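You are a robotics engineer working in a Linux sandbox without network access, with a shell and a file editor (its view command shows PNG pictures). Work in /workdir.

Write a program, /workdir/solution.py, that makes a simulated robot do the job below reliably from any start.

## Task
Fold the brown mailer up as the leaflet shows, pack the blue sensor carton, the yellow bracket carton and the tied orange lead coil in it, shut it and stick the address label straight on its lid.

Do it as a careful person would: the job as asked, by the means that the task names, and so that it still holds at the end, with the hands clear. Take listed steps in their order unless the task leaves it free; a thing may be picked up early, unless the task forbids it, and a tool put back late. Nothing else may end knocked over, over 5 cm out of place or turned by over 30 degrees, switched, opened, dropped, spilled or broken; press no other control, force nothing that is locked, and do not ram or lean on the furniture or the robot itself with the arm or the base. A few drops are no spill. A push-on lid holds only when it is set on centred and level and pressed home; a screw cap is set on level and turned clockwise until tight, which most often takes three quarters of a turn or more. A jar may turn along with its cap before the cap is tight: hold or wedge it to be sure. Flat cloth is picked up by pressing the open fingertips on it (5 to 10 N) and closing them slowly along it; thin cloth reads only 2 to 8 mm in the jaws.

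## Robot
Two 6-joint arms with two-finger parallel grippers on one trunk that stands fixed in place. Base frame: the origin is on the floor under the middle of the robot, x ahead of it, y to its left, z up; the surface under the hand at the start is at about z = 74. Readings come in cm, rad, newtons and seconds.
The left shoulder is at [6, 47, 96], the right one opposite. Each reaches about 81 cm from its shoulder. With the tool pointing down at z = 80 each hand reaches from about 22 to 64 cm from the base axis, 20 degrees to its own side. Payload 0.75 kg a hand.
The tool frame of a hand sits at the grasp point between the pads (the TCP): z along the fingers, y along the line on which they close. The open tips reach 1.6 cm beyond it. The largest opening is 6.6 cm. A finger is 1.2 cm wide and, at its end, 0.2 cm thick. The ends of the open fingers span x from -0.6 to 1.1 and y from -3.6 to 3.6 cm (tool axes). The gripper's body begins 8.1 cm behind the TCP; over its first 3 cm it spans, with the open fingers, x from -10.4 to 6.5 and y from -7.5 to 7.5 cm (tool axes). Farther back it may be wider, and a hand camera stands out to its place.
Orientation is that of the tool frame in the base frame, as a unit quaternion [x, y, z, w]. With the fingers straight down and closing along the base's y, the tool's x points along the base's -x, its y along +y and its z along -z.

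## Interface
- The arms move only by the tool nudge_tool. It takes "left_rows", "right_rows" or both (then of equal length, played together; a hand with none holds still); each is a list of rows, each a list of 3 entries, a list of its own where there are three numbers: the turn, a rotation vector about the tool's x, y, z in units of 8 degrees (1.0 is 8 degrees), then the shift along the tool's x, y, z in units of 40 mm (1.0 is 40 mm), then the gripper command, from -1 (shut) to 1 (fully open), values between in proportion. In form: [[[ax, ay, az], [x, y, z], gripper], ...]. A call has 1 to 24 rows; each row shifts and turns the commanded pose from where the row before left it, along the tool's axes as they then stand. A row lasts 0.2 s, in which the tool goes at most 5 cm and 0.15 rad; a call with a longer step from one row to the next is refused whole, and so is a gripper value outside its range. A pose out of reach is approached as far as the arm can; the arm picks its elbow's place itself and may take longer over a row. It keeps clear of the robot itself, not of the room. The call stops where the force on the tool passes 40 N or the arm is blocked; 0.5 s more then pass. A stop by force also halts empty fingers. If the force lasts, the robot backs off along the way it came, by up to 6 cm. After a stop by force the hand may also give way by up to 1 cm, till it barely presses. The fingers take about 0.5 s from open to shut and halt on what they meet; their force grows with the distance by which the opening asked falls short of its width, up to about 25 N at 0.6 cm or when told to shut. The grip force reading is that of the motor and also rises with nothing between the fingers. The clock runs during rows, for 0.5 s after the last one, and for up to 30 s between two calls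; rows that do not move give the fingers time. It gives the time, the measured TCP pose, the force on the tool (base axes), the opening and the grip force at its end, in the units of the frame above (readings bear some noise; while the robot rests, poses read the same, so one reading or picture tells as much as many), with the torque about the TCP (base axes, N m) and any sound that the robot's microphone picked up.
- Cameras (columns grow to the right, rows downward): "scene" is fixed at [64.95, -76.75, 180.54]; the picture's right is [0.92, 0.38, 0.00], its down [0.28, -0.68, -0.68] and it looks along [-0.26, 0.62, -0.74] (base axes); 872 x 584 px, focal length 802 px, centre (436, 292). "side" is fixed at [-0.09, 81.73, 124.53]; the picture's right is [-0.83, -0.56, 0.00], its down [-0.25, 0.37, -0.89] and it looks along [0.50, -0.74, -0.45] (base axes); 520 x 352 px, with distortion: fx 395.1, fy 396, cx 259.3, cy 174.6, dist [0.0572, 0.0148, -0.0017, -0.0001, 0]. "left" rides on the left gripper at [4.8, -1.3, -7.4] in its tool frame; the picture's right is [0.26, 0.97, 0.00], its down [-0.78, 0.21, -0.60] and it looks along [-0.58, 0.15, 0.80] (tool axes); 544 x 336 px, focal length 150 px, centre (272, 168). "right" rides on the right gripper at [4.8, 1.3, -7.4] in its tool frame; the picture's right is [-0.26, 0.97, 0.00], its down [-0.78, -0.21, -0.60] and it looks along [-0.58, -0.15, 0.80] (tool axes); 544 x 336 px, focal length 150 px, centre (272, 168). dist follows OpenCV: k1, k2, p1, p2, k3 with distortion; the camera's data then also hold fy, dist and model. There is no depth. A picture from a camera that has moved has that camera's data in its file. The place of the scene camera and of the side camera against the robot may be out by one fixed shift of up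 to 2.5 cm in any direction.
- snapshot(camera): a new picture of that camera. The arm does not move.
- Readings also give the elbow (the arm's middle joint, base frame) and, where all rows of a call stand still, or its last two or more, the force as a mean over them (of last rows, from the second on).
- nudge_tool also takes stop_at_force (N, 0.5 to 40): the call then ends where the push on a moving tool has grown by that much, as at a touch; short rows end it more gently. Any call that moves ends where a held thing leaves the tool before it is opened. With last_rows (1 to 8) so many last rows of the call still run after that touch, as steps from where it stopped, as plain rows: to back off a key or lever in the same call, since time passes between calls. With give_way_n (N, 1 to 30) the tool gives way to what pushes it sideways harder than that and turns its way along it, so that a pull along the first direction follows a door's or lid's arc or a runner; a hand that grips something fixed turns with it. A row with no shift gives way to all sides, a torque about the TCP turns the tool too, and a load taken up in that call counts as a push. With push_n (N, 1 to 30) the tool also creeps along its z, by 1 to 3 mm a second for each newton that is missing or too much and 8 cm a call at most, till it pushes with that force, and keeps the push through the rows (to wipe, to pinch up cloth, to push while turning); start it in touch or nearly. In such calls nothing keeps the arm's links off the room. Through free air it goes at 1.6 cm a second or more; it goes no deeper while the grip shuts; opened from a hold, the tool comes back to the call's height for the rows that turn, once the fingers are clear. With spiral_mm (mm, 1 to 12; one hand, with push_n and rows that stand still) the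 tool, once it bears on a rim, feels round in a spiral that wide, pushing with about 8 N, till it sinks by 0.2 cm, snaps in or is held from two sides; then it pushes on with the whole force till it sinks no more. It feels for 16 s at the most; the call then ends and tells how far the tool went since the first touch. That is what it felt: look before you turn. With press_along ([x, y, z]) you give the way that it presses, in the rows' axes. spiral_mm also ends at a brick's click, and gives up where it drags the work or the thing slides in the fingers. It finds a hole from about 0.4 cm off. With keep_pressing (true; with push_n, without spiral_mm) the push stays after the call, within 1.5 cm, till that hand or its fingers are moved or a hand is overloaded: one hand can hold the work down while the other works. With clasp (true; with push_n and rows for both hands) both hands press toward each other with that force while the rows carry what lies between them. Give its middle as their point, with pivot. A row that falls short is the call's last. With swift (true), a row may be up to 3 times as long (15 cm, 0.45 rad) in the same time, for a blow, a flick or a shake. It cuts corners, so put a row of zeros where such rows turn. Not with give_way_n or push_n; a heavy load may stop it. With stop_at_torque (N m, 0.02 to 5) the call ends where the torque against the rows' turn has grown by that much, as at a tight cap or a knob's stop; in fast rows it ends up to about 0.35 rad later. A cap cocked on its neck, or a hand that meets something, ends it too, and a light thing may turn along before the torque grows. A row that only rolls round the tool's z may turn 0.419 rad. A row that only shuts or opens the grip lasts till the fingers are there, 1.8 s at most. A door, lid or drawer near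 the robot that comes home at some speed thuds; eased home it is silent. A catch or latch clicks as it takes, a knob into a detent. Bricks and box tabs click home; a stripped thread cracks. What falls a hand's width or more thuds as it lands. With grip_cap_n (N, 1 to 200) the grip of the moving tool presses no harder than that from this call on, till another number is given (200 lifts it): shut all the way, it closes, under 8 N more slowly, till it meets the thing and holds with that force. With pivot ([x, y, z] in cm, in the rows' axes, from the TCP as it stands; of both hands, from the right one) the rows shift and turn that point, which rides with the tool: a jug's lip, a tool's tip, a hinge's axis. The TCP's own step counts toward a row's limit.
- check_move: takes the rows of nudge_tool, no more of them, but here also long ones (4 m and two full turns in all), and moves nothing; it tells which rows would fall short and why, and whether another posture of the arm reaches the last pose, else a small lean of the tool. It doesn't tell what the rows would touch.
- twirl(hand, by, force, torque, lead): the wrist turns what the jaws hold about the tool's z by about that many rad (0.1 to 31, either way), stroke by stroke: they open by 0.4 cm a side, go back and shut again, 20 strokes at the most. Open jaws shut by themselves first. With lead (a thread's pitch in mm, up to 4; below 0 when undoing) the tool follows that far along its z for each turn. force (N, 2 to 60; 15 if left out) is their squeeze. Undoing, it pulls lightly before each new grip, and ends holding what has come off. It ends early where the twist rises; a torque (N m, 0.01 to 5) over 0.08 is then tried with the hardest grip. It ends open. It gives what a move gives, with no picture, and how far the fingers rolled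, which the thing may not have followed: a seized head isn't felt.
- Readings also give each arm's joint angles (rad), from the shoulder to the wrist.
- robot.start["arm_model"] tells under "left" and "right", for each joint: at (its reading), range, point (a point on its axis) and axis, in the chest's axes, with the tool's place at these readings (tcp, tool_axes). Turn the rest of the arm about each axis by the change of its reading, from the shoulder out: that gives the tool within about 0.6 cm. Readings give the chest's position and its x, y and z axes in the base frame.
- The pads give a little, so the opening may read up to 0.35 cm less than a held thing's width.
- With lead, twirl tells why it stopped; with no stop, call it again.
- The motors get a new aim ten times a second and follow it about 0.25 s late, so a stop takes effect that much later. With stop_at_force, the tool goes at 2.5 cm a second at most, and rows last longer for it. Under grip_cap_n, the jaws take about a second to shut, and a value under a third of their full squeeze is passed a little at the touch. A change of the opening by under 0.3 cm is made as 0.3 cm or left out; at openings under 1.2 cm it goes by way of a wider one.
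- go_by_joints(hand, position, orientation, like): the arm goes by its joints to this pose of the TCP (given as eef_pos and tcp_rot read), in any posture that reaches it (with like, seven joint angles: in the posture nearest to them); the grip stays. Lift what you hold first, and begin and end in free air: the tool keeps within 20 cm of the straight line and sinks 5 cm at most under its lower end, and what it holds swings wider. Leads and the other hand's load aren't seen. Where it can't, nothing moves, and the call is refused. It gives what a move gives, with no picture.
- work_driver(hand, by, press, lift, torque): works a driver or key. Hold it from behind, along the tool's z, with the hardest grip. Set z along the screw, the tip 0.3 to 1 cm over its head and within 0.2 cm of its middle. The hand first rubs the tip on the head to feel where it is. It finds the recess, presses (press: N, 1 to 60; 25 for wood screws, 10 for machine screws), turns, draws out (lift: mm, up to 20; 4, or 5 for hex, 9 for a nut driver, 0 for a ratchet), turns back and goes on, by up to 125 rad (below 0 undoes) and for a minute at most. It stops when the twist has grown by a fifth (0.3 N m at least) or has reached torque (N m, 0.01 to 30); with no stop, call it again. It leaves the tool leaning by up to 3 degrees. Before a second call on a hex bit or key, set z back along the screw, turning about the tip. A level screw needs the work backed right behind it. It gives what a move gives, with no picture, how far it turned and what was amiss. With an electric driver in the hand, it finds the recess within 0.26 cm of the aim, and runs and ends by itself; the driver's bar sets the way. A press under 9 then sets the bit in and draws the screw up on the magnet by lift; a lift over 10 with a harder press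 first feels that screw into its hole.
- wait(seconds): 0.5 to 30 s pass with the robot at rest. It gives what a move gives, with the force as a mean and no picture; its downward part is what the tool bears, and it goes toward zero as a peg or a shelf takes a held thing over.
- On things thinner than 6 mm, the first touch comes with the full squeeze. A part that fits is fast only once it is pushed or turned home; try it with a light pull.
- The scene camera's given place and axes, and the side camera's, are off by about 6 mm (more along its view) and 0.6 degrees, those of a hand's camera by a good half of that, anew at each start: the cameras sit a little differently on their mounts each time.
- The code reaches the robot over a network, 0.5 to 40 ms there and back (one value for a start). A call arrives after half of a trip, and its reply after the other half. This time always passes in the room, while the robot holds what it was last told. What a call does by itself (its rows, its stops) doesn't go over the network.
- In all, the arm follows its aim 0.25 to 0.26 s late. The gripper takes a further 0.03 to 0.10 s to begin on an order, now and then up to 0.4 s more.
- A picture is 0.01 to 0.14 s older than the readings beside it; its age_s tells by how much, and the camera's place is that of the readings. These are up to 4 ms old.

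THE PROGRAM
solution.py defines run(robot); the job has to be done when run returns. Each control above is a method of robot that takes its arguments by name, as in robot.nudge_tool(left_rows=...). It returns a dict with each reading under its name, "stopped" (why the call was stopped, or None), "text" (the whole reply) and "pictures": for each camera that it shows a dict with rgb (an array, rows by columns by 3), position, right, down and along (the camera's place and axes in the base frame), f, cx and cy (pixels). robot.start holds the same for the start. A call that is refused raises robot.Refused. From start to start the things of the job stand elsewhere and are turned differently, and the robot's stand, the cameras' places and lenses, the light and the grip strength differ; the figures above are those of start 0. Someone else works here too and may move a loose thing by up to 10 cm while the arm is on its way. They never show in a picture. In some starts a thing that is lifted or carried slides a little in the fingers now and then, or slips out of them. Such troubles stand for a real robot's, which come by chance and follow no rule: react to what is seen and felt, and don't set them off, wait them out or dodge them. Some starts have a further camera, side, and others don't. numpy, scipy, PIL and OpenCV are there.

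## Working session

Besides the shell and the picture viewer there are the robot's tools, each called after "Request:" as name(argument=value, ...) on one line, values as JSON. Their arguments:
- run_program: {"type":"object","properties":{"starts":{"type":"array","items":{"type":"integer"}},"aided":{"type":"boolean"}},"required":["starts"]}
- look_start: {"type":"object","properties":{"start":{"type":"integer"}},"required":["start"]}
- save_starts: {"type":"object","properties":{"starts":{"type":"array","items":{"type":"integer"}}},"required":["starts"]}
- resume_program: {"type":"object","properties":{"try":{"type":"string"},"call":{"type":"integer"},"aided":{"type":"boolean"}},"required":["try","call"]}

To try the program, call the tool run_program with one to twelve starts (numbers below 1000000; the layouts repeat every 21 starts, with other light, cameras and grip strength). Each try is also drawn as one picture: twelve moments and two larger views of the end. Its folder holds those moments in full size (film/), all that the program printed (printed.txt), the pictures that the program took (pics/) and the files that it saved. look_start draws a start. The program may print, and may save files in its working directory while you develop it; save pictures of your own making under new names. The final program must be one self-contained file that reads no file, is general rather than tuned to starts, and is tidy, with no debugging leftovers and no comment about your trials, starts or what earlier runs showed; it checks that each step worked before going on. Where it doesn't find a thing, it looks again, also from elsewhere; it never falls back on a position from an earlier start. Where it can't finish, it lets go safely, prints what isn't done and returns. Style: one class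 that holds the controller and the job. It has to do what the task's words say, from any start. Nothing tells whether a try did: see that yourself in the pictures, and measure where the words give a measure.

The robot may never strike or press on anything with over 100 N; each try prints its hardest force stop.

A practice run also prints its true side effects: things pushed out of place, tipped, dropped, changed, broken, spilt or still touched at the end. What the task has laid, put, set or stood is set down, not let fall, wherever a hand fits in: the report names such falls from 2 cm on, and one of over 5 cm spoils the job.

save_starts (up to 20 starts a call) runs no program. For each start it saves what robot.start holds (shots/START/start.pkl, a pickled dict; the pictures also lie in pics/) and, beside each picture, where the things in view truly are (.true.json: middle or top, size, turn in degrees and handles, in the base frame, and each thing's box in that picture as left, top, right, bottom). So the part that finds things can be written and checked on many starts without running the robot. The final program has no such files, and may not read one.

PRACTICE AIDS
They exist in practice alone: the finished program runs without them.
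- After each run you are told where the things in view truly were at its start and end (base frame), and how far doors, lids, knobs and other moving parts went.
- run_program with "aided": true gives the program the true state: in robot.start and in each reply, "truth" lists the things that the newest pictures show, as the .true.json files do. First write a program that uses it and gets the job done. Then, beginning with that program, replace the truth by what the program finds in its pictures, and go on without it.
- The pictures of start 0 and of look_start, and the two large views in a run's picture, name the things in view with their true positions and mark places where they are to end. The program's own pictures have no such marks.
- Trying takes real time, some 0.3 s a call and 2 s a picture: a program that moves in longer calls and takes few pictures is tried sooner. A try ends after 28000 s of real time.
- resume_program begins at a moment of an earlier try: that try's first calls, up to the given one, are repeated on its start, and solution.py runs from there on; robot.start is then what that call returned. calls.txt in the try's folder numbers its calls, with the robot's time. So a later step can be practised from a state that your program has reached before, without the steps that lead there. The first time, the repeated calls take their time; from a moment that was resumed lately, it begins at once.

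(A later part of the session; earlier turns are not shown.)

```bash
cd /workdir; ./L 170 083_start46 '## 9' | head -80; ./L 170 083_start50 '## 9' | head -80
```

```text
/workdir/runs/083_start46
## 9 pack the goods
 goods 302 pic 63 blue s [32.8 53.4] [0.11] err [-0.3 -0.2] -2 z 74.9 tilt 0 loc [-50.4 -5.5]
 304 t=550 lower l tip [-50. -6. 1.1] err [ 0.4 -0.1 0. ] F [1. 1. 2.] gap 6.38 0.1
 305 t=551 lower l tip [-50.1 -5.7 0.5] err [0.5 0.1 0. ] F [ 1. -1. 1.] gap 6.38 0.1
 306 t=554 gripped l tip [-50.3 -5.8 0.4] err [ 0.3 -0. -0. ] F [ 1. -0. 2.] gap 3.48 33.1
 look pic64 l BAD 82 0.50 [ 39.5 3.1 -89.2] err [0.6 0.4 0.8] front=89(89) back=89(89) fearL=90(90) bearL=90(90) outerL=90(90) ridgeL=80(80) innerL=99(99) fearR=90 bearR=
 look pic65 r ok 397 0.50 [ 39.4 3.3 -89.3] err [0.5 0.6 0.7] front=89(89) back=89 fearL=90 bearL=90 outerL=90 ridgeL=80 innerL=99 fearR=90(90) bearR=90(90) outerR=90(90)
 look pic66 l BAD 81 0.50 [ 39.5 3.1 -89.1] err [0.6 0.4 0.9] front=89(89) back=89(89) fearL=90(90) bearL=90(90) outerL=90(90) ridgeL=80(80) innerL=99(99) fearR=90 bearR=
 look pic67 r ok 346 0.50 [ 39.4 3.3 -89.3] err [0.5 0.6 0.7] front=89(89) back=89 fearL=90 bearL=90 outerL=90 ridgeL=80 innerL=99 fearR=90(90) bearR=90(90) outerR=90(90)
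 look pic68 l BAD 80 0.50 [ 39.5 3.1 -89.1] err [0.6 0.4 0.9] front=89(89) back=89(89) fearL=90(90) bearL=90(90) outerL=90(90) ridgeL=80(80) innerL=99(99) fearR=90 bearR=
 look pic69 r ok 331 0.50 [ 39.4 3.3 -89.2] err [0.5 0.6 0.8] front=89(89) back=89(89) fearL=90 bearL=90 outerL=90 ridgeL=79 innerL=99 fearR=90(90) bearR=90(90) outerR=89
EXC 1765:experiment 1582:pack_goods 1412:pack 1394:stow raise RuntimeError(f'the {name} could not be lowered into the mailer') RuntimeError: the blue sensor carton could 
end t=588 calls 324
/workdir/runs/083_start50
## 9 pack the goods
 goods 356 pic 72 blue s [39. 47.9] [0.1] err [ 0.4 -0.5] -2 z 74.9 tilt 0 loc [-45.4 -0.6]
 358 t=617 lower l tip [-45. -0.2 1.1] err [-0.1 0. -0. ] F [-0. 1. 1.] gap 6.59 0.1
 359 t=618 lower l tip [-44.8 -0.2 0.5] err [ 0.1 0.1 -0. ] F [0. 0. 2.] gap 6.59 0.1
 360 t=620 gripped l tip [-44.6 -0.3 0.4] err [ 0.2 -0.1 -0.1] F [ 2. 1. -0.] gap 3.49 27.9
 look pic73 l BAD 88 0.38 [ 39.8 3. -89. ] err [ 0.3 -0.2 0. ] front=89(89) back=90(89) fearL=90(90) bearL=90(90) outerL=90(90) ridgeL=80(82) innerL=99(97) fearR=90 bearR
 look pic74 r ok 354 0.50 [ 39.8 3.2 -89. ] err [ 0.3 -0. -0. ] front=89(89) back=90 fearL=90 bearL=90 outerL=90 ridgeL=80 innerL=99 fearR=90(90) bearR=90(90) outerR=90(9
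 look pic75 l BAD 86 0.50 [ 39.8 3.1 -88.9] err [ 0.3 -0.1 0.1] front=89(89) back=90(89) fearL=90(90) bearL=90(90) outerL=90(90) ridgeL=80(82) innerL=99(97) fearR=90 bear
 look pic76 r ok 356 0.50 [ 39.8 3.1 -89. ] err [ 0.3 -0.1 0. ] front=89(89) back=90 fearL=90 bearL=90 outerL=90 ridgeL=80 innerL=99 fearR=90(90) bearR=90(90) outerR=90(9
 look pic77 l BAD 86 0.50 [ 39.8 3. -88.9] err [ 0.3 -0.2 0.1] front=89(89) back=90(89) fearL=90(90) bearL=90(90) outerL=90(90) ridgeL=80(82) innerL=99(97) fearR=90 bearR
 look pic78 r ok 347 0.50 [ 39.8 3.1 -89. ] err [ 0.3 -0.1 0. ] front=89(89) back=90 fearL=90 bearL=90 outerL=89 ridgeL=79 innerL=99 fearR=90(90) bearR=90(90) outerR=90(9
EXC 1765:experiment 1582:pack_goods 1412:pack 1394:stow raise RuntimeError(f'the {name} could not be lowered into the mailer') RuntimeError: the blue sensor carton could 
end t=654 calls 378
```

```bash
cd /workdir/src; cat p7.py; cat p8.py
```

```text
    # ------------------------------------------------------------------ goods

    def find_goods(self, *names):
        """Look over the bench from one place after another, first where these things were last, until they are found."""
        missing = list(names)
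        last = [np.clip(self.goods[name][0][:2] + [0, ahead], (34, 8), (50, 64)) for name in names if name in self.goods for ahead in (6, 14)]
        self.ferry(FREE, tool(90), 10)
        self.go(LEFT, self.local(FREE + 24 * UP), gap=OPEN)
        for x, y in last + [(46, 36), (46, 46), (51, 30), (46, 58), (34, 50), (40, 16), (36, 0)]:
            self.move({LEFT: self.from_base(self.gaze([x, y, BENCH_Z], 24, tool(90)))}, step=4)
            self.views.append(self.snap(LEFT))
            seen = {name: self.see_goods(self.views[-1], name) for name in missing}
            self.goods.update({name: pose for name, pose in seen.items() if pose})
            missing = [name for name in missing if not seen[name]]
            self.told(*names)  #D
            if not missing:
                return
        raise RuntimeError(f'the {missing[0]} is nowhere to be seen')

    def within_reach(self, tip, frame):
        """Whether the left hand can come down on a point in that attitude (base frame), clear of the trunk."""
        for up in (9, 0):
            q = self.solve(LEFT, self.local(tip + up * UP - TIP * frame[:, 2]), self.mailer_frame()[1].T @ frame)
            if q is None or q[1] > 1.15 or q[2] < .45 or q[4] < .3 or abs(q[5]) > 2.65:
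                return False
        point, axes = forward(LEFT, q)[:2]
        return all((point + axes @ part)[0] > BASE_FRONT + margin for part, margin in HAND_BULK)

    def choose_grip(self, name, any_grip):
        """How best to take a thing: its own axes, and the tool's in them. None if it is out of reach."""
        (middle, axes), (length, width, _), options = self.goods[name], GOODS[name][0], []
        attitudes = [(14, 0)] + [(pitch, lean) for lean in (0, -12, 12, -20, 20) for pitch in (0, 14, 28, -14, -28)] * any_grip
        for way_round in range(0, 360, 180 if length > width else 20):
            for pitch, lean in attitudes:
                own, grip = axes @ turn(UP, way_round), inward(LEFT, lean, 90, pitch=pitch)
                if self.within_reach(middle + own @ GOODS[name][1][0], own @ grip):
                    options.append((np.linalg.norm(middle - 14 * own @ grip[:, 0] - FREE) + abs(pitch - 14) / 4 + abs(lean), own, grip))
        return min(options, key=lambda option: option[0])[1:] if options else None

    def ferry(self, p, frame, height, carrying=False):
        """Take the left hand across the bench to that height above p (base frame), turning it where there is room."""
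        def inland(point, attitude, part):
            middle = point + part * (FREE - point)
            roll = np.clip(wrap(bearing(attitude[:, 0]) - bearing(SHOULDER[LEFT] - point)), -2.3, 2.3)
            upright = tool(np.degrees(bearing(SHOULDER[LEFT] - middle) + roll))
            return dict(p=middle, R=attitude if self.within_reach(middle, attitude) else upright)

        self.settle(LEFT)
        start, end = self.world(self.tip(LEFT)), np.array(p, float)
        ways = [dict(p=start), inland(start, self.mailer_frame()[1] @ self.pose(LEFT)[1], .6), inland(end, frame, .5), dict(p=end, R=frame)]
        first = min(height, 5) if start[2] < BENCH_Z + 3 else height
        for way, level in zip(ways, (first, first, height, height)):
            way['p'][2] = BENCH_Z + level
        self.move({LEFT: [self.from_base(way) for way in ways]}, step=2.5, carrying=carrying)

    def descend(self, points):
        """Lower the left hand through these points, making up for its lag, until it is held up. How high it stays."""
        point, frame = self.pose(LEFT, self.aim[LEFT])
        correction, miss = np.zeros(3), point + TIP * frame[:, 2] - self.tip(LEFT)
        for point in points:
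            correction = np.clip(correction + .7 * miss, [-1.2, -1.2, -.3], 1.2)
            free = self.move({LEFT: dict(p=point + correction, step=.7, rows=2)}, free=False, carrying=True)
            miss = point - self.tip(LEFT)
            self.rep('lower', LEFT)  #D
            if not free or miss[2] < -1.2 or self.felt(LEFT)[2] > 8:
                self.go(LEFT, point + correction + max(-miss[2], .3) * UP, free=False)
                break
        return self.tip(LEFT)[2] - points[-1][2]

    def room(self, name, point):
        """How far a point (base frame) lies from the goods other than that one."""
        return min(np.linalg.norm(np.maximum(np.abs((point - middle) @ axes)[:2] - np.divide(GOODS[other][0][1::-1], 2), 0))
                   for other, (middle, axes) in self.goods.items() if other != name)

    def shove(self, name, goal, frame):
        """Drag a carton by its top, or the coil by its hole, to that place with the closed fingertips (base frame)."""
        (middle, axes), (length, width, height) = self.goods[name], GOODS[name][0]
        top, way = self.local(middle) + height / 2 * UP, (goal - middle) @ self.mailer_frame()[1]
        self.ferry(middle, frame, 9)
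        self.move({LEFT: [dict(p=top + 5 * UP, gap=0), dict(p=top + .7 * UP, step=1)]})
        if length > width:
            self.land(LEFT, top)
            self.move({LEFT: [dict(F=-5 * UP, rows=2), dict(p=self.tip(LEFT) + way, step=.5)]}, free=False)
        else:
            self.move({LEFT: [dict(p=top - .8 * UP), dict(p=top - .8 * UP + way + .8 * unit(way))]}, step=.5, free=False)
        self.rise(LEFT)
        self.log('shoved', name, middle, goal)  #D
        self.goods[name] = goal, axes

    def make_room(self, name):
        """Shove a thing to where it is farther from the others and easier to reach."""
        middle = self.goods[name][0]
        goal = max((middle + 5 * turn(UP, angle) @ U for angle in range(0, 360, 20)),
                   key=lambda end: min(self.room(name, end), 8) - np.linalg.norm(end - FREE) / 5)
        out = np.degrees(bearing(middle - SHOULDER[LEFT]))
        for lean in (0, -15, 15, -30, 30, 45, -45, 55):
            if self.within_reach(middle, tool(out + 180, lean, out)):
                return self.shove(name, goal, tool(out + 180, lean, out))
        raise RuntimeError(f'the {name} is out of reach')

    def pick(self, name, any_grip):
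        """Take a thing after a close look at it. The tool's axes in its own, or None if the jaws are empty."""
        (length, width, _), (point, gap, _), _ = GOODS[name]
        for _ in range(7):
            choice, expected = self.choose_grip(name, any_grip), self.goods[name][0]
            if not choice:
                if any_grip:
                    self.make_room(name)
                return None
            planned, grip = choice
            self.ferry(expected + planned @ point, planned @ grip, 9)
            self.go(LEFT, self.tip(LEFT) * [1, 1, 0] + 5 * UP, gap=OPEN, step=1)
            seen = self.see_goods(self.snap(LEFT), name)
            if not seen:
                return None
            middle, axes = self.goods[name] = seen
            own = planned if length == width else axes @ turn(UP, 180 * (axes[:, 0] @ planned[:, 0] < 0))
            self.told(name)  #D
            if np.linalg.norm(middle - expected) > 1.2 or own[:, 0] @ planned[:, 0] < .95:
                continue
            spot = self.local(middle + own @ point) * [1, 1, 0]
            if min(self.room(name, middle + own @ (point + side * gap / 2 * U)) for side in NAME) > 1.1:
                self.go(LEFT, spot + 3 * UP, self.mailer_frame()[1].T @ own @ grip, gap=gap, step=.7)
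                if self.descend([spot + 1.1 * UP, spot + .5 * UP]) < .8:
                    self.move({LEFT: [dict(gap=0, rows=5), dict(rows=2)]}, free=False)
                    self.rep('gripped', LEFT)  #D
                    if self.opening(LEFT) > .4:
                        return grip
                    self.let_go(LEFT, gap, 9)
                    continue
            self.make_room(name)
        return None

    def set_down(self, spot, slide=0.):
        """Lower the carried thing to a spot; just above it, it goes that far left. How high it is held up."""
        above = self.tip(LEFT)[2] - spot[2]
        ways = [(slide, 0, up) for up in (6.5, 5, 4, 2.6, 1.6, .6) if up < above] + [(0, 0, .6)] * 2 * (slide > 0)
        return self.descend(spot + np.array(ways + [.1 * UP])) if self.opening(LEFT) > .3 else 0

    def release(self, name):
        """Let a thing go, and see where it lies."""
        self.peek('', 'left');self.told(name)  #D
        tip, frame = self.tip(LEFT), self.pose(LEFT)[1]
        self.move({LEFT: [dict(gap=GOODS[name][1][2], rows=4), dict(rows=1), dict(p=tip - 3 * frame[:, 2], step=1)]}, free=False)
        self.go(LEFT, (tip - 8 * frame[:, 2]) * [1, 1, 0] + 9 * UP, gap=OPEN)
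        view = self.snap(LEFT)
        if np.abs(tip[:2]).max() < 9:
            self.expect(shift=.5, yaw=1.5)
            self.absorb(view)
        seen = self.see_goods(view, name)
        if seen:
            self.goods[name] = seen
            self.told(name)  #D
        else:
            self.find_goods(name)

    def park(self, name):
        """Move a thing to a clear spot on the left of the bench."""
        bench, card, white = self.plan(self.views)
        clear = cv2.distanceTransform(self.cleaned(bench > card + white, 7, cv2.MORPH_CLOSE).astype('u1'), cv2.DIST_L2, 3) * CELL
        for other, (middle, _) in self.goods.items():
            clear = np.minimum(clear, np.linalg.norm(PLAN - middle, axis=2) - 4 + 99 * (other == name))
        x, y = PLAN[..., 0], PLAN[..., 1]
        merit = 10 * np.minimum(clear, 6.5) - np.abs(x - np.clip(self.goods[name][0][0], 39, 50)) / 2 - y - 999 * ((y < 48) | (y > 66) | (np.abs(x - 44) > 11))
        grip = self.pick(name, True)
        if grip is None:
            return self.find_goods(name)
        choices = ((spot + own @ GOODS[name][1][0], own @ grip) for spot in PLAN.reshape(-1, 3)[np.argsort(-merit.ravel())]
                   for own in (turn(UP, angle) for angle in (-20, -50, 10, -80)))
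        spot, frame = next(choice for choice in choices if self.within_reach(*choice))
        self.ferry(spot, frame, 4.5, True)
        self.set_down(self.local(spot) + .5 * UP)
        self.release(name)

    def stow(self, name, spot, slide, frame):
        """Carry a thing over the mailer, see how it sits in the jaws, and set it down with the fingertips at that spot."""
        for _ in range(3):
            self.ferry(self.world(spot + slide * U), self.mailer_frame()[1] @ frame, 9.5, True)
            if self.opening(LEFT) < .3:
                return
            self.expect(shift=.4, yaw=1.5)
            view = self.snap(LEFT)
            if self.absorb(view):
                tip = self.tip(LEFT)
                held = self.see_goods(view, name, tip[2] - .5)
                astray = self.local(held[0]) + GOODS[name][1][0] - tip if held else np.zeros(3)
                self.log('   astray', astray)  #D
                goal = spot - np.clip(astray, -3, 3) * [1, 1, 0]
                short = self.set_down(goal, slide)
                if 1.1 < short < 3.5:
                    self.go(LEFT, goal + [slide + .8, 0, short + .8], step=.5)
                    short = self.set_down(goal + .8 * U, slide)
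                if short < 3.5:
                    return
            self.ferry(FREE, self.mailer_frame()[1] @ frame, 9.5, True)
            self.overview([RIGHT])
            self.rest(RIGHT)
        raise RuntimeError(f'the {name} could not be lowered into the mailer')

    def pack(self, name):
        """Put a thing in its place in the mailer, clear of the side walls, where the lid's wings go."""
        (length, width, _), (point, *_), (u, v, slide, lean) = GOODS[name]
        for _ in range(7):
            middle, axes = self.local(self.goods[name][0]), self.mailer_frame()[1].T @ self.goods[name][1]
            if abs(middle[0]) < 8.5 and abs(middle[1]) < 5:
                excess = abs(middle[0]) + (np.abs(axes[0, :2]) @ [width, length] if length > width else width) / 2 - 7.9
                if excess > 0:
                    goal = self.world(middle - np.sign(middle[0]) * (excess + .7) * U)
                    self.shove(name, goal, self.mailer_frame()[1] @ inward(LEFT, 0, 90, pitch=20))
                return
            if not self.choose_grip(name, False):
                self.park(name)
            elif self.pick(name, False) is None:
                self.find_goods(name)
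            else:
                self.stow(name, [u, v, CARD + .5 - lean / 40] + point, slide, inward(LEFT, lean, 90, pitch=14))
                self.release(name)
        raise RuntimeError(f'the {name} did not get into the mailer')

    # ------------------------------------------------------------------ the job

    def gaze_at(self, middle, u, v, distance, side, lean, hands=(LEFT, RIGHT)):
        """Bring each hand's camera to bear on a spot on its own side of a place (base frame). Their views."""
        self.move({hand: self.from_base(self.gaze(middle + SQUARE @ [hand * u, v, 0], distance, SQUARE @ inward(hand, lean, side)))
                   for hand in hands})
        return [self.snap(hand) for hand in hands]

    def rest(self, hand):
        """Take a hand up and out to its own side."""
        self.move({hand: [dict(p=self.tip(hand) * [1, 1, 0] + max(self.tip(hand)[2], 16) * UP, F=[0, 0, 0]),
                          self.from_base(dict(p=[34, 3 - hand * 24, BENCH_Z + 20], R=SQUARE @ inward(hand, 20), gap=OPEN))]})

    def locate_blank(self, views):
        """Find the flat blank anywhere on the bench: in these views or, failing that, in new ones."""
        for y in (0, 8, -8, None):
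            found = self.find_blank(views)
            if found:
                self.state[PLACE] = found
                self.expect(shift=2.5, yaw=4)
                return
            if y is not None:
                views = self.gaze_at(np.array([36, y, BENCH_Z]), 15, 0, 26, -90, 5)
        raise RuntimeError('the blank is nowhere to be seen')

    def survey(self):
        """Find the blank, learn from it where the hands truly are, and find the goods."""
        self.views = [self.prepare(hand, dict(self.last['pictures'][NAME[hand]])) for hand in NAME]
        self.measure_bench(self.views)
        self.locate_blank(self.views)
        for posture in ((15, 0, 24, -90, 5), (15, 3, 20, 0, 10), (13, 0, 20, 90, 5), (15, -3, 22, 0, 15), (6, 3, 16, -90, 25), (2, -5, 20, -90, 45)):
            views = self.gaze_at(np.clip(self.world(5 * V), [36, -5, 0], [max(self.leaflet - 24, 37), 8, 99]), *posture)
            for view in views:
                self.sight_fingertips(view)
                if not self.absorb(view):
                    self.locate_blank(views)
                    self.absorb(view)
            self.views += views
        self.measure_bench(self.views[2:])
        self.log('bench', self.bench_edge, self.leaflet)  #D
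        self.rest(RIGHT)
        self.find_goods(*GOODS)

    def overview(self, hands=(LEFT, RIGHT), flat=False):
        """Look at the mailer with these hands; where it is not as expected, search more widely. The views."""
        for attempt in range(4):
            views = self.gaze_at(self.world(4 * V * flat + 2 * UP), 9, -4 - 2 * flat, 15 + 5 * min(attempt, 2), -90, 40, hands)
            if sum([self.absorb(view) for view in views]) >= (1 if attempt else len(hands)):
                return views
            if flat:
                self.locate_blank(views)
            else:
                self.expect(shift=1 + 2.5 * attempt, yaw=3 + 5 * attempt)
        raise RuntimeError('the mailer is not where it should be')

    def starting_x(self):
        return np.clip(min(self.leaflet - 28.5, max(self.bench_edge + 9, 32)), 30, 36.3)

    def working_x(self):
        return np.clip(self.bench_edge + 10, 41, 43.5)

    def clear_bench(self):
        """Move the goods out of the way of the folding, and to where they can be taken for packing."""
        pivots = np.array([self.world(4 * V)[:2], [self.working_x() + 4, 6], [self.starting_x() + 4, 9]])
        for name in sorted(GOODS, key=lambda name: -self.goods[name][0][1]) * 3:
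            place = self.goods[name][0][:2]
            in_the_way = np.linalg.norm(pivots - place, axis=1).min() < 29.5 or abs(place[0] - self.working_x()) < 10 and place[1] < 46
            if in_the_way or not self.choose_grip(name, False):
                self.park(name)

    def place_blank(self):
        """Drag the blank square to the robot, its lid just short of the leaflet."""
        goal = np.array([self.starting_x(), 9, -np.pi / 2])
        for _ in range(8):
            self.overview(flat=True)
            miss = goal - self.state[PLACE]
            if np.abs(miss[:2]).max() < 1.2 and abs(wrap(miss[2])) < .07:
                self.state[PLACE[2]] = goal[2] - wrap(miss[2])
                return
            self.drag(*goal[:2])
        raise RuntimeError('the blank would not slide to its place')

    def raise_wall(self, end):
        """Stand the back (+1) or the front (-1) wall up."""
        wall, ear = WALL[end], WALL[end] + ' ear'
        for _ in range(4):
            frame = inward(RIGHT, 0, 90, pitch=10 * (self.state[PLACE[0]] > 37))
            self.go(RIGHT, [9, -2, 12], frame, gap=OPEN)
            self.hold(RIGHT, 5.6, -1.5, frame, OPEN)
            self.expect(shift=.2, yaw=1)
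            self.inspect(LEFT, [-10, 5 * end, 0])
            angle = self.pinch_ear(end)
            if angle:
                self.crank_wall(end, angle, self.working_x(), 6)
                self.expect({wall: 90, (ear, LEFT): -12 - 8 * end, (ear, RIGHT): -30 - 12 * end}, 8, shift=.7, yaw=3)
                self.expect({'lid': 0}, 3)
            else:
                self.let_go(LEFT)
                self.expect({(ear, LEFT): 15}, 15, shift=.5, yaw=2)
            self.rise(RIGHT, height=13)
            self.overview()
            self.peek()  #D
            if self.angle(wall) > 70:
                return
            if self.angle(wall) > 15:
                break
        raise RuntimeError(f'the {wall} wall does not stand')

    def fold_ears(self, hand):
        """Fold both ears of a side in, while the other hand holds the other side's flap down."""
        frame, ends = inward(-hand, 12, 180), list(WALL)
        for _ in range(3):
            self.go(-hand, [-hand * 19, -2, 12], frame, gap=OPEN)
            self.hold(-hand, -hand * 18.5, 0, frame, OPEN)
            for end in ends:
                self.fold_ear(hand, end)
                self.expect({(WALL[end] + ' ear', hand): 86}, 5, shift=.3, yaw=1)
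            self.expect({name: self.angle(name) - 3 for name in WALL.values()}, 5)
            self.rise(-hand)
            views = self.overview()
            ends = [end for end in WALL if self.sticks_out((WALL[end] + ' ear', hand), views)]
            self.log('ears out', ends)  #D
            if not ends:
                return
        raise RuntimeError(f'a {NAME[hand]} ear does not stay in')

    def take_front(self, hand):
        for _ in range(3):
            if self.pinch_front(hand):
                return
            self.let_go(hand)
            self.expect({'front': self.angle('front')}, 6, shift=1, yaw=3)
            self.overview()
        raise RuntimeError('the front wall could not be gripped')

    def lock_side(self, hand):
        """Roll a side wall over its ears and lock it, while the other hand holds the mailer by its front wall."""
        flap, raised, self.clicks = [(part, hand) for part in ('outer', 'ridge', 'inner')], False, 0
        for _ in range(4):
            self.take_front(-hand)
            self.slide(-hand, *((39.5, 11.3) if hand == RIGHT else (44, 4)))
            self.expect({'front': 89}, 2, shift=.5, yaw=2)
            self.inspect(hand, [hand * 11, -3, 2])
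            if not raised:
                self.get_under(hand, 21.3 if hand == LEFT else 9.5)
            raised |= self.roll_wall(hand, ROLL_AGAIN if raised else ROLL_OVER) > .6
            if self.clicks:
                break
            self.let_go(-hand)
            self.expect(zip(flap, np.multiply(raised, (60, 45, 75))), 5 + 15 * raised, shift=1, yaw=3)
            self.expect({wall: self.angle(wall) - 2 for wall in WALL.values()}, 5)
            self.overview()
        else:
            raise RuntimeError(f'the {NAME[hand]} wall did not lock')
        self.expect({**dict(zip(flap, (90, 80, 99))), ('front ear', hand): 90, ('back ear', hand): 90}, .5)
        if hand == RIGHT:
            self.rest(hand)
            self.slide(-hand, *HANDY)
        self.let_go(-hand)
        self.expect({'back': 88}, 3, shift=.5, yaw=1.5)
        self.overview()

    def pack_goods(self):
        self.packing = True
        self.rest(RIGHT)
        for name in GOODS:
            self.pack(name)
        self.ferry(FREE, SQUARE @ inward(LEFT, 10, 180), 14)

    def view_lid(self, angles, spread, hands=(LEFT,)):
        """Look at the lid, expecting its creases to stand near these angles."""
        self.expect(angles, spread, shift=.8, yaw=3)
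        self.move({hand: self.gaze([hand * 5, -2, 7], 14, inward(hand, 42)) for hand in hands})
        if not self.look(*hands):
            self.overview(hands)

    def fold_tuck(self):
        """Crease the tuck; a mailer that has strayed is first slid back."""
        for _ in range(4):
            self.view_lid({'lid': 0}, 2, NAME)
            if (np.abs(self.state[PLACE] - [*HANDY, -np.pi / 2]) > (2.5, 3, .12)).any():
                hand = LEFT if self.state[PLACE[1]] > -2 else RIGHT
                self.rest(-hand)
                self.take_front(hand)
                self.slide(hand, *HANDY)
                self.let_go(hand)
            elif self.crease_tuck(LEFT):
                self.expect({'tuck': 46}, 6, shift=.5, yaw=1)
                self.go(LEFT, [-16, 0, 24], inward(LEFT, 25, 0))
                return
        raise RuntimeError('the tuck could not be gripped')

    def shut(self):
        """Put the wings in, and shut the lid with the tuck inside the front wall."""
        for _ in range(5):
            if self.lid_angle() < 74:
                if self.lid_angle() > 40:
                    self.pin_lid(RIGHT)
                elif not self.enter_wings():
                    self.view_lid({name: self.angle(name) for name in ('lid', ('wing', LEFT), ('wing', RIGHT))}, 6, NAME)
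                    continue
                self.view_lid({name: self.angle(name) for name in ('lid', 'tuck')}, 5)
                self.ck('wings')  #D
                self.close_lid(LEFT)
                self.view_lid({'lid': 70, 'tuck': 85}, 15, NAME)
                self.peek()  #D
            if self.lid_angle() > 66:
                home = self.press_lid(LEFT)
                self.expect({'tuck': 89}, 1)
                self.view_lid({'lid': 91 if home else self.lid_angle()}, 3)
                if home and self.lid_angle() > 79:
                    return
            if self.lid_angle() < 40:
                self.view_lid({('wing', hand): 55 for hand in NAME}, 10, NAME)
        raise RuntimeError('the lid is not shut')

    def stick_label(self):
        """Take the label off its feeder, stick it on the lid, and check that it sits straight."""
        for _ in range(3):
            seen = self.find_label()
            if not seen:
                raise RuntimeError('the label is not on its feeder')
            self.lab('found')  #D
            swing = self.take_label(*seen)
            self.view_lid({}, 0)
            self.ck('label')  #D
            if self.lay_label(swing):
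                break
        else:
            raise RuntimeError('the label could not be peeled off')
        self.rub_label()
        self.move({LEFT: self.gaze(LABEL_PLACE, 12, inward(LEFT, 25))})
        view, axes = self.snap(LEFT), self.mailer_frame()[1] @ turn(UP, 90)
        self.absorb(view)
        seen = self.see_label(view, self.world(LABEL_PLACE), axes, 3)
        self.lab('end')  #D
        if not seen or abs(seen[1][:, 0] @ axes[:, 1]) > .1:
            raise RuntimeError('the label is not seen straight on the lid')

    def steps(self):
        return (('find the blank and the goods', self.survey), ('move the goods aside', self.clear_bench),
                ('lay the blank square', self.place_blank),
                ('raise the back wall', lambda: self.raise_wall(1)), ('raise the front wall', lambda: self.raise_wall(-1)),
                ('fold the left ears in', lambda: self.fold_ears(LEFT)), ('fold the right ears in', lambda: self.fold_ears(RIGHT)),
                ('lock the left wall', lambda: self.lock_side(LEFT)), ('lock the right wall', lambda: self.lock_side(RIGHT)),
                ('pack the goods', self.pack_goods), ('crease the tuck', self.fold_tuck), ('shut the lid', self.shut),
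                ('stick the label on', self.stick_label))

    def withdraw(self, hand):
        """Set down what a hand still carries, let go, and take the hand clear."""
        self.settle(hand)
        if hand == LEFT and not self.gap[hand] and self.opening(hand) > 1:
            self.set_down(self.tip(hand) * [1, 1, 0] + .5 * UP)
        self.let_go(hand, min(self.opening(hand) + 2, OPEN))
        self.rest(hand)

    def run(self):
        left = list(self.steps())
        try:
            while left:
                left[0][1]()
                del left[0]
            print('The mailer is folded, packed, shut and labelled.')
        except (RuntimeError, self.robot.Refused) as trouble:
            print(f'Stopped: {trouble}. Not done:', ', '.join(what for what, _ in left))
        for hand in NAME:
            try:
                self.withdraw(hand)
            except (RuntimeError, self.robot.Refused) as trouble:
                print(f'The {NAME[hand]} hand stays where it is: {trouble}.')
```

```bash
cd /workdir/src; cat p2.py; ls ../runs/083_start46/fit | tail -12
```

```text
    # ------------------------------------------------------------------ seeing the mailer

    @staticmethod
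    def stated_camera(picture):
        a, _, b = np.linalg.svd(np.array([picture['right'], picture['down'], picture['along']], float).T)
        return np.array(picture['position'], float), a @ b

    def snap(self, hand):
        """A hand camera's picture, with its joint readings and its warmth (red over blue) against the bench's."""
        view = dict(self.robot.snapshot(camera=NAME[hand])['pictures'][NAME[hand]])
        return self.prepare(hand, view)

    def prepare(self, hand, view):
        place, axes = self.stated_camera(view)
        frame = axes @ self.mount[hand][1].T
        view['hand'], view['q'] = hand, inverse(hand, place - frame @ self.mount[hand][0], frame)
        red, green, blue = np.log(cv2.GaussianBlur(view['rgb'].astype('f4'), (0, 0), .8) + 12).transpose(2, 0, 1)
        warm, view['green'], view['light'] = red - blue, green - (red + blue) / 2, green
        if hand not in self.cast:
            bench = (warm < -.03) & (warm > -.45) & (green > 4.5)
            self.cast[hand] = np.median(warm[bench]) + .2, np.median(green[bench])
        view['warm'], view['light'] = warm - self.cast[hand][0], green - self.cast[hand][1]
        return view

    def camera(self, view, state):
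        """The calibrated place and axes of a view's camera, and the twist that each of its states gives it."""
        hand = view['hand']
        error, wobble = state[HAND_STATE[hand]], state[WOBBLE]
        point, frame, axes, points = forward(hand, view['q'] + error[:6])
        place = point + error[6:9] + frame @ (self.mount[hand][0] + error[9:12]) + wobble[:3]
        sight = spin(wobble[3:]) @ frame @ spin(error[12:]) @ self.mount[hand][1]
        none, base = np.zeros((3, 3)), np.eye(3)
        twists = np.block([[axes, np.cross(points + error[6:9], axes)], [none, base], [none, frame.T],
                           [frame.T, np.cross(place, frame.T)], [none, base], [base, np.cross(place, base)]])
        return place, sight, twists

    def project(self, view, points, state=None):
        """Pixels and depths of points given in the base frame."""
        place, sight, _ = self.camera(view, self.state if state is None else state)
        seen = (points - place) @ sight
        return seen[..., :2] / np.maximum(seen[..., 2:], .5) * view['f'] + [view['cx'] - .5, view['cy'] - .5], seen[..., 2]

    def on_plane(self, view, pixels, origin=BENCH_Z * UP, normal=UP):
        """Where the rays of pixels meet a plane (base frame)."""
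        place, sight, _ = self.camera(view, self.state)
        flat = (np.asarray(pixels, float) - [view['cx'] - .5, view['cy'] - .5]) / view['f']
        rays = np.concatenate([flat, np.ones_like(flat[..., :1])], -1) @ sight.T
        return place + rays * ((origin - place) @ normal / np.minimum(rays @ normal, -1e-3))[..., None]

    def panels(self, state):
        """For each panel the turn and shift that take its flat outline to the base frame."""
        origin, axes = self.mailer_frame(state)
        placed = {'floor': (axes, origin + UP * CARD / 2)}
        for name, index in CREASE.items():
            parent, crease, axis, _ = PANELS[name]
            frame, shift = placed[parent]
            own = frame @ spin(axis, state[index])
            placed[name] = own, shift + (frame - own)[:, :2] @ crease
        return placed

    def angle(self, name):
        return np.degrees(self.state[CREASE[name]])

    def on_panel(self, name, u, v, off=0.):
        """A point of a panel, given in the flat blank, as it stands now (mailer's frame)."""
        frame, shift = self.panels(self.state)[name]
        return self.local(frame @ [u, v, off] + shift)

    def expect(self, angles=(), spread=15., shift=0., yaw=0.):
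        """Tell the estimator which creases have been worked, and how far the mailer may have slid."""
        for name, angle in dict(angles).items():
            self.state[CREASE[name]] = np.radians(angle)
            self.cover[CREASE[name]] = self.cover[:, CREASE[name]] = 0
            self.cover[CREASE[name], CREASE[name]] = np.radians(spread) ** 2
        self.cover[PLACE, PLACE] += np.square([shift, shift, np.radians(yaw)])

    def silhouette(self, view, state, scale=1):
        place, sight, _ = self.camera(view, state)
        mask = np.zeros(np.array(view['warm'].shape) // scale, 'u1')
        for name, (frame, shift) in self.panels(state).items():
            seen = (np.array(PANELS[name][3]) @ frame[:, :2].T + shift - place) @ sight
            if seen[:, 2].max() > 2:
                pixels = seen[:, :2] / np.maximum(seen[:, 2:], 1) * view['f'] + [view['cx'], view['cy']]
                cv2.fillPoly(mask, [np.round((pixels / scale - .5) * 8).astype('i4')], 1, shift=3)
        return mask

    def card_votes(self, view):
        """Per pixel: +1 for card, -1 for what cannot hide card, 0 for the robot, the room's floor, goods and label."""
        warm, light = view['warm'], view['light']
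        card = (warm > .17) & (warm < .95) & (np.abs(view['green'] - .05) < .13)
        other = ((warm < -.1) & (light > -.8)) | (light > .2)
        rows, columns = np.indices(warm.shape)
        bench = self.on_plane(view, np.dstack([columns, rows]))[..., 0] > self.bench_edge + 1
        count, patches, sizes, _ = cv2.connectedComponentsWithStats(other.astype('u1'))
        inside = self.silhouette(view, self.state) > 0
        enclosed = np.bincount(patches[inside], minlength=count) == sizes[:, 4]
        return np.where(card, 1. * bench, -1. * (other & ~(enclosed[patches] & self.packing))).astype('f4')

    def align(self, view, state):
        """Coarse search: vary the uncertain states until the silhouette covers the most card."""
        votes = cv2.resize(self.card_votes(view), None, fx=.5, fy=.5, interpolation=cv2.INTER_AREA)
        spread = np.sqrt(np.diag(self.cover))
        slack = np.sqrt(np.diag(self.cover)[HAND_STATE[view['hand']][3]])
        spread[PLACE] = np.hypot(spread[PLACE], np.array([70, 70, 1.5]) * slack * (slack > .025))
        loose = [i for i in PLACE if spread[i] > (.02 if i == PLACE[2] else .3)] + [i for i in CREASE.values() if spread[i] > .08]

        def merit(trial):
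            return (votes[self.silhouette(view, trial, 2) > 0].sum()
                    - 2 * np.square((trial - self.state)[loose] / spread[loose]).sum())

        best = merit(state)
        for reach in (1., .5, .25, .25, .12):
            for index in loose:
                for trial in state + np.outer(np.array([-3, -2, -1, 1, 2, 3]) * reach * spread[index], np.arange(len(state)) == index):
                    gain = merit(trial)
                    if gain > best:
                        best, state = gain, trial
        return state

    def rim(self, state):
        """Points along all panels' edges, their outward normals, their panels' normals, and the creases that move them."""
        points, normals, faces, moved = [], [], [], []
        for name, (frame, shift) in self.panels(state).items():
            chain, outline = np.zeros(len(state), bool), np.array(PANELS[name][3], float)
            while name in CREASE:
                chain[CREASE[name]], name = True, PANELS[name][0]
            for a, b in zip(outline, np.roll(outline, -1, 0)):
                length = np.linalg.norm(b - a)
                if length > 1.2:
                    along = np.arange(.3, length - .29, .4)[:, None] / length
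                    points.append((a + (b - a) * along) @ frame[:, :2].T + shift)
                    normals += [frame @ [b[1] - a[1], a[0] - b[0], 0] / length] * len(along)
                    faces += [frame[:, 2]] * len(along)
                    moved += [chain] * len(along)
        return np.vstack(points), np.array(normals), np.array(faces), np.array(moved)

    def edges(self, view, state, reach):
        """Match the model's silhouette to the picture's: the misses (px) and their gradients over the state."""
        place, sight, twists = self.camera(view, state)
        points, normals, faces, moved = self.rim(state)
        to_eye = place - points
        facing = np.sign((to_eye * faces).sum(1)) * np.where((to_eye * normals).sum(1) > 0, 0, 1)
        points = points + faces * facing[:, None] * CARD / 2
        pixels, depth = self.project(view, points, state)
        along = self.project(view, points + .05 * np.cross(faces, normals), state)[0] - pixels
        out = along[:, ::-1] * [1, -1] / (np.linalg.norm(along, axis=1)[:, None] + 1e-9)
        out *= np.sign((out * (self.project(view, points + .05 * normals, state)[0] - pixels)).sum(1))[:, None]
        mask = self.silhouette(view, state)

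        def read(image, offsets, order=1):
            at = pixels[:, None] + out[:, None] * offsets[..., None]
            return map_coordinates(image, [at[..., 1], at[..., 0]], order=order, cval=np.nan if order else 1)

        offsets = np.arange(-reach - 1, reach + 1.01, .25)
        profile = read(view['warm'], offsets)
        drop = np.nan_to_num(profile[:, :-8] - profile[:, 8:])
        miss = offsets[4:-4][drop.argmax(1)]
        beyond = miss[:, None] + 2.5
        warm, light = read(view['warm'], beyond)[:, 0], read(view['light'], beyond)[:, 0]
        wanted = (depth > 3) & ~read(mask, np.array([2.5, 4.5]), 0).any(1)
        found = (wanted & (drop.max(1) > .12) & (read(view['warm'], beyond - 5)[:, 0] > .12)
                 & (((warm < -.06) & (light > -.9)) | ((light > .1) & (warm < .2))))
        seen = (points - place) @ sight
        pull = np.c_[out, -(out * seen[:, :2]).sum(1) / np.maximum(depth, 1)] @ sight.T * (view['f'] / np.maximum(depth, 1))[:, None]
        wrench = np.c_[np.cross(points, pull), pull]
        gradient = np.zeros((len(points), len(state)))
        gradient[:, np.r_[HAND_STATE[view['hand']], WOBBLE]] = -wrench @ twists.T
        gradient[:, PLACE] = np.c_[pull[:, :2], np.cross(points - self.mailer_frame(state)[0], pull)[:, 2]]
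        placed = self.panels(state)
        for name, index in CREASE.items():
            frame, shift = placed[name]
            axis, point = frame @ PANELS[name][2], frame[:, :2] @ PANELS[name][1] + shift
            gradient[:, index] = wrench @ np.r_[axis, np.cross(point, axis)] * moved[:, index]
        self.dbg = pixels[wanted], (pixels + out * miss[:, None])[found]  #D
        return miss[found], gradient[found]

    def absorb(self, view):
        """Update the estimate from one view (an iterated Kalman step). False, and no change, if it does not fit."""
        self.state[WOBBLE], self.cover[WOBBLE], self.cover[:, WOBBLE] = 0, 0, 0
        self.cover[WOBBLE, WOBBLE] = np.square(WOBBLE_SPREAD)
        prior, state = np.linalg.inv(self.cover), self.align(view, self.state.copy())
        for reach in (12, 8, 6, 4, 3, 2, 2):
            miss, gradient = self.edges(view, state, reach)
            if len(miss) < 25:
                self.seen(view, state, miss, False)  #D
                return False
            change = np.zeros(len(state))
            for _ in range(5):
                weight = 1 / (1 + np.square((miss - gradient @ change) / max(.6, reach / 4)))
                information = prior + gradient.T * weight @ gradient
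                change = np.linalg.solve(information, gradient.T * weight @ miss + prior @ (self.state - state))
            state = state + change
        votes = self.card_votes(view)[self.silhouette(view, state) > 0]
        fits = np.median(np.abs(miss)) < .9 and (votes < 0).sum() < .08 * (votes > 0).sum()
        self.seen(view, state, miss, fits)  #D
        if fits:
            self.state, self.cover = state, np.linalg.inv(information)
        return fits

    def sight_fingertips(self, view):
        """Pin the camera's mount by the corners of the open fingers, where they stand out clearly."""
        hand = view['hand']
        place, sight, twists = self.camera(view, self.state)
        error = self.state[HAND_STATE[hand]]
        point, frame = forward(hand, view['q'] + error[:6])[:2]
        shifts = np.mgrid[-13:13.1:.5, -13:13.1:.5].reshape(2, -1).T
        for side, borders in FINGER_BORDERS.items():
            corner = point + error[6:9] + frame @ (FINGER_CORNER * [1, -hand * side, 1])
            contrast = []
            for along, out in np.array(borders) * [-hand, 1]:
                line = (self.project(view, corner)[0] + shifts)[:, None] + np.linspace(.1, 1, 10)[:, None] * along
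                bright, dark = (map_coordinates(view['light'], (line + k * out).T[::-1], order=1) for k in (1, -1))
                contrast.append(np.maximum(bright - dark, 0).mean(0))
            best = np.prod(contrast, 0).argmax()
            if min(c[best] for c in contrast) > .3:
                seen = (corner - place) @ sight
                pull = np.c_[np.eye(2), -seen[:2] / seen[2]] @ sight.T * view['f'] / seen[2]
                gradient = np.zeros((2, len(self.state)))
                gradient[:, HAND_STATE[hand][9:]] = -np.c_[np.cross(corner, pull), pull] @ twists[9:15].T
                self.tips.append((hand, side, self.project(view, corner)[0] + shifts[best], corner))  #D
                gain = self.cover @ gradient.T @ np.linalg.inv(gradient @ self.cover @ gradient.T + np.eye(2) * .5)
                self.state, self.cover = self.state + gain @ shifts[best], self.cover - gain @ gradient @ self.cover
                place, sight, twists = self.camera(view, self.state)
                error = self.state[HAND_STATE[hand]]
                point, frame = forward(hand, view['q'] + error[:6])[:2]

    def sticks_out(self, ear, views):
        """Whether these views show card where an ear would be that is not folded in."""
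        votes, merits = [self.card_votes(view) for view in views], []
        for angle in (86, 20, 0, -15, -30, -45):
            state = self.state.copy()
            state[CREASE[ear]] = np.radians(angle)
            merits.append(sum(vote[self.silhouette(view, state) > 0].sum() for view, vote in zip(views, votes)))
        return max(merits) > merits[0] + 150

    def look(self, *hands):
        return sum([self.absorb(self.snap(hand)) for hand in hands])

    @staticmethod
    def gaze(target, distance, frame):
        """A way point from which the hand's camera has the target in the clear part of its picture."""
        return dict(p=np.asarray(target, float) - frame @ [3.5, 0, distance], R=frame, gap=OPEN, F=[0, 0, 0])
044.jpg
048.jpg
049.jpg
055.jpg
056.jpg
062.jpg
064.jpg
065.jpg
066.jpg
067.jpg
068.jpg
069.jpg
```

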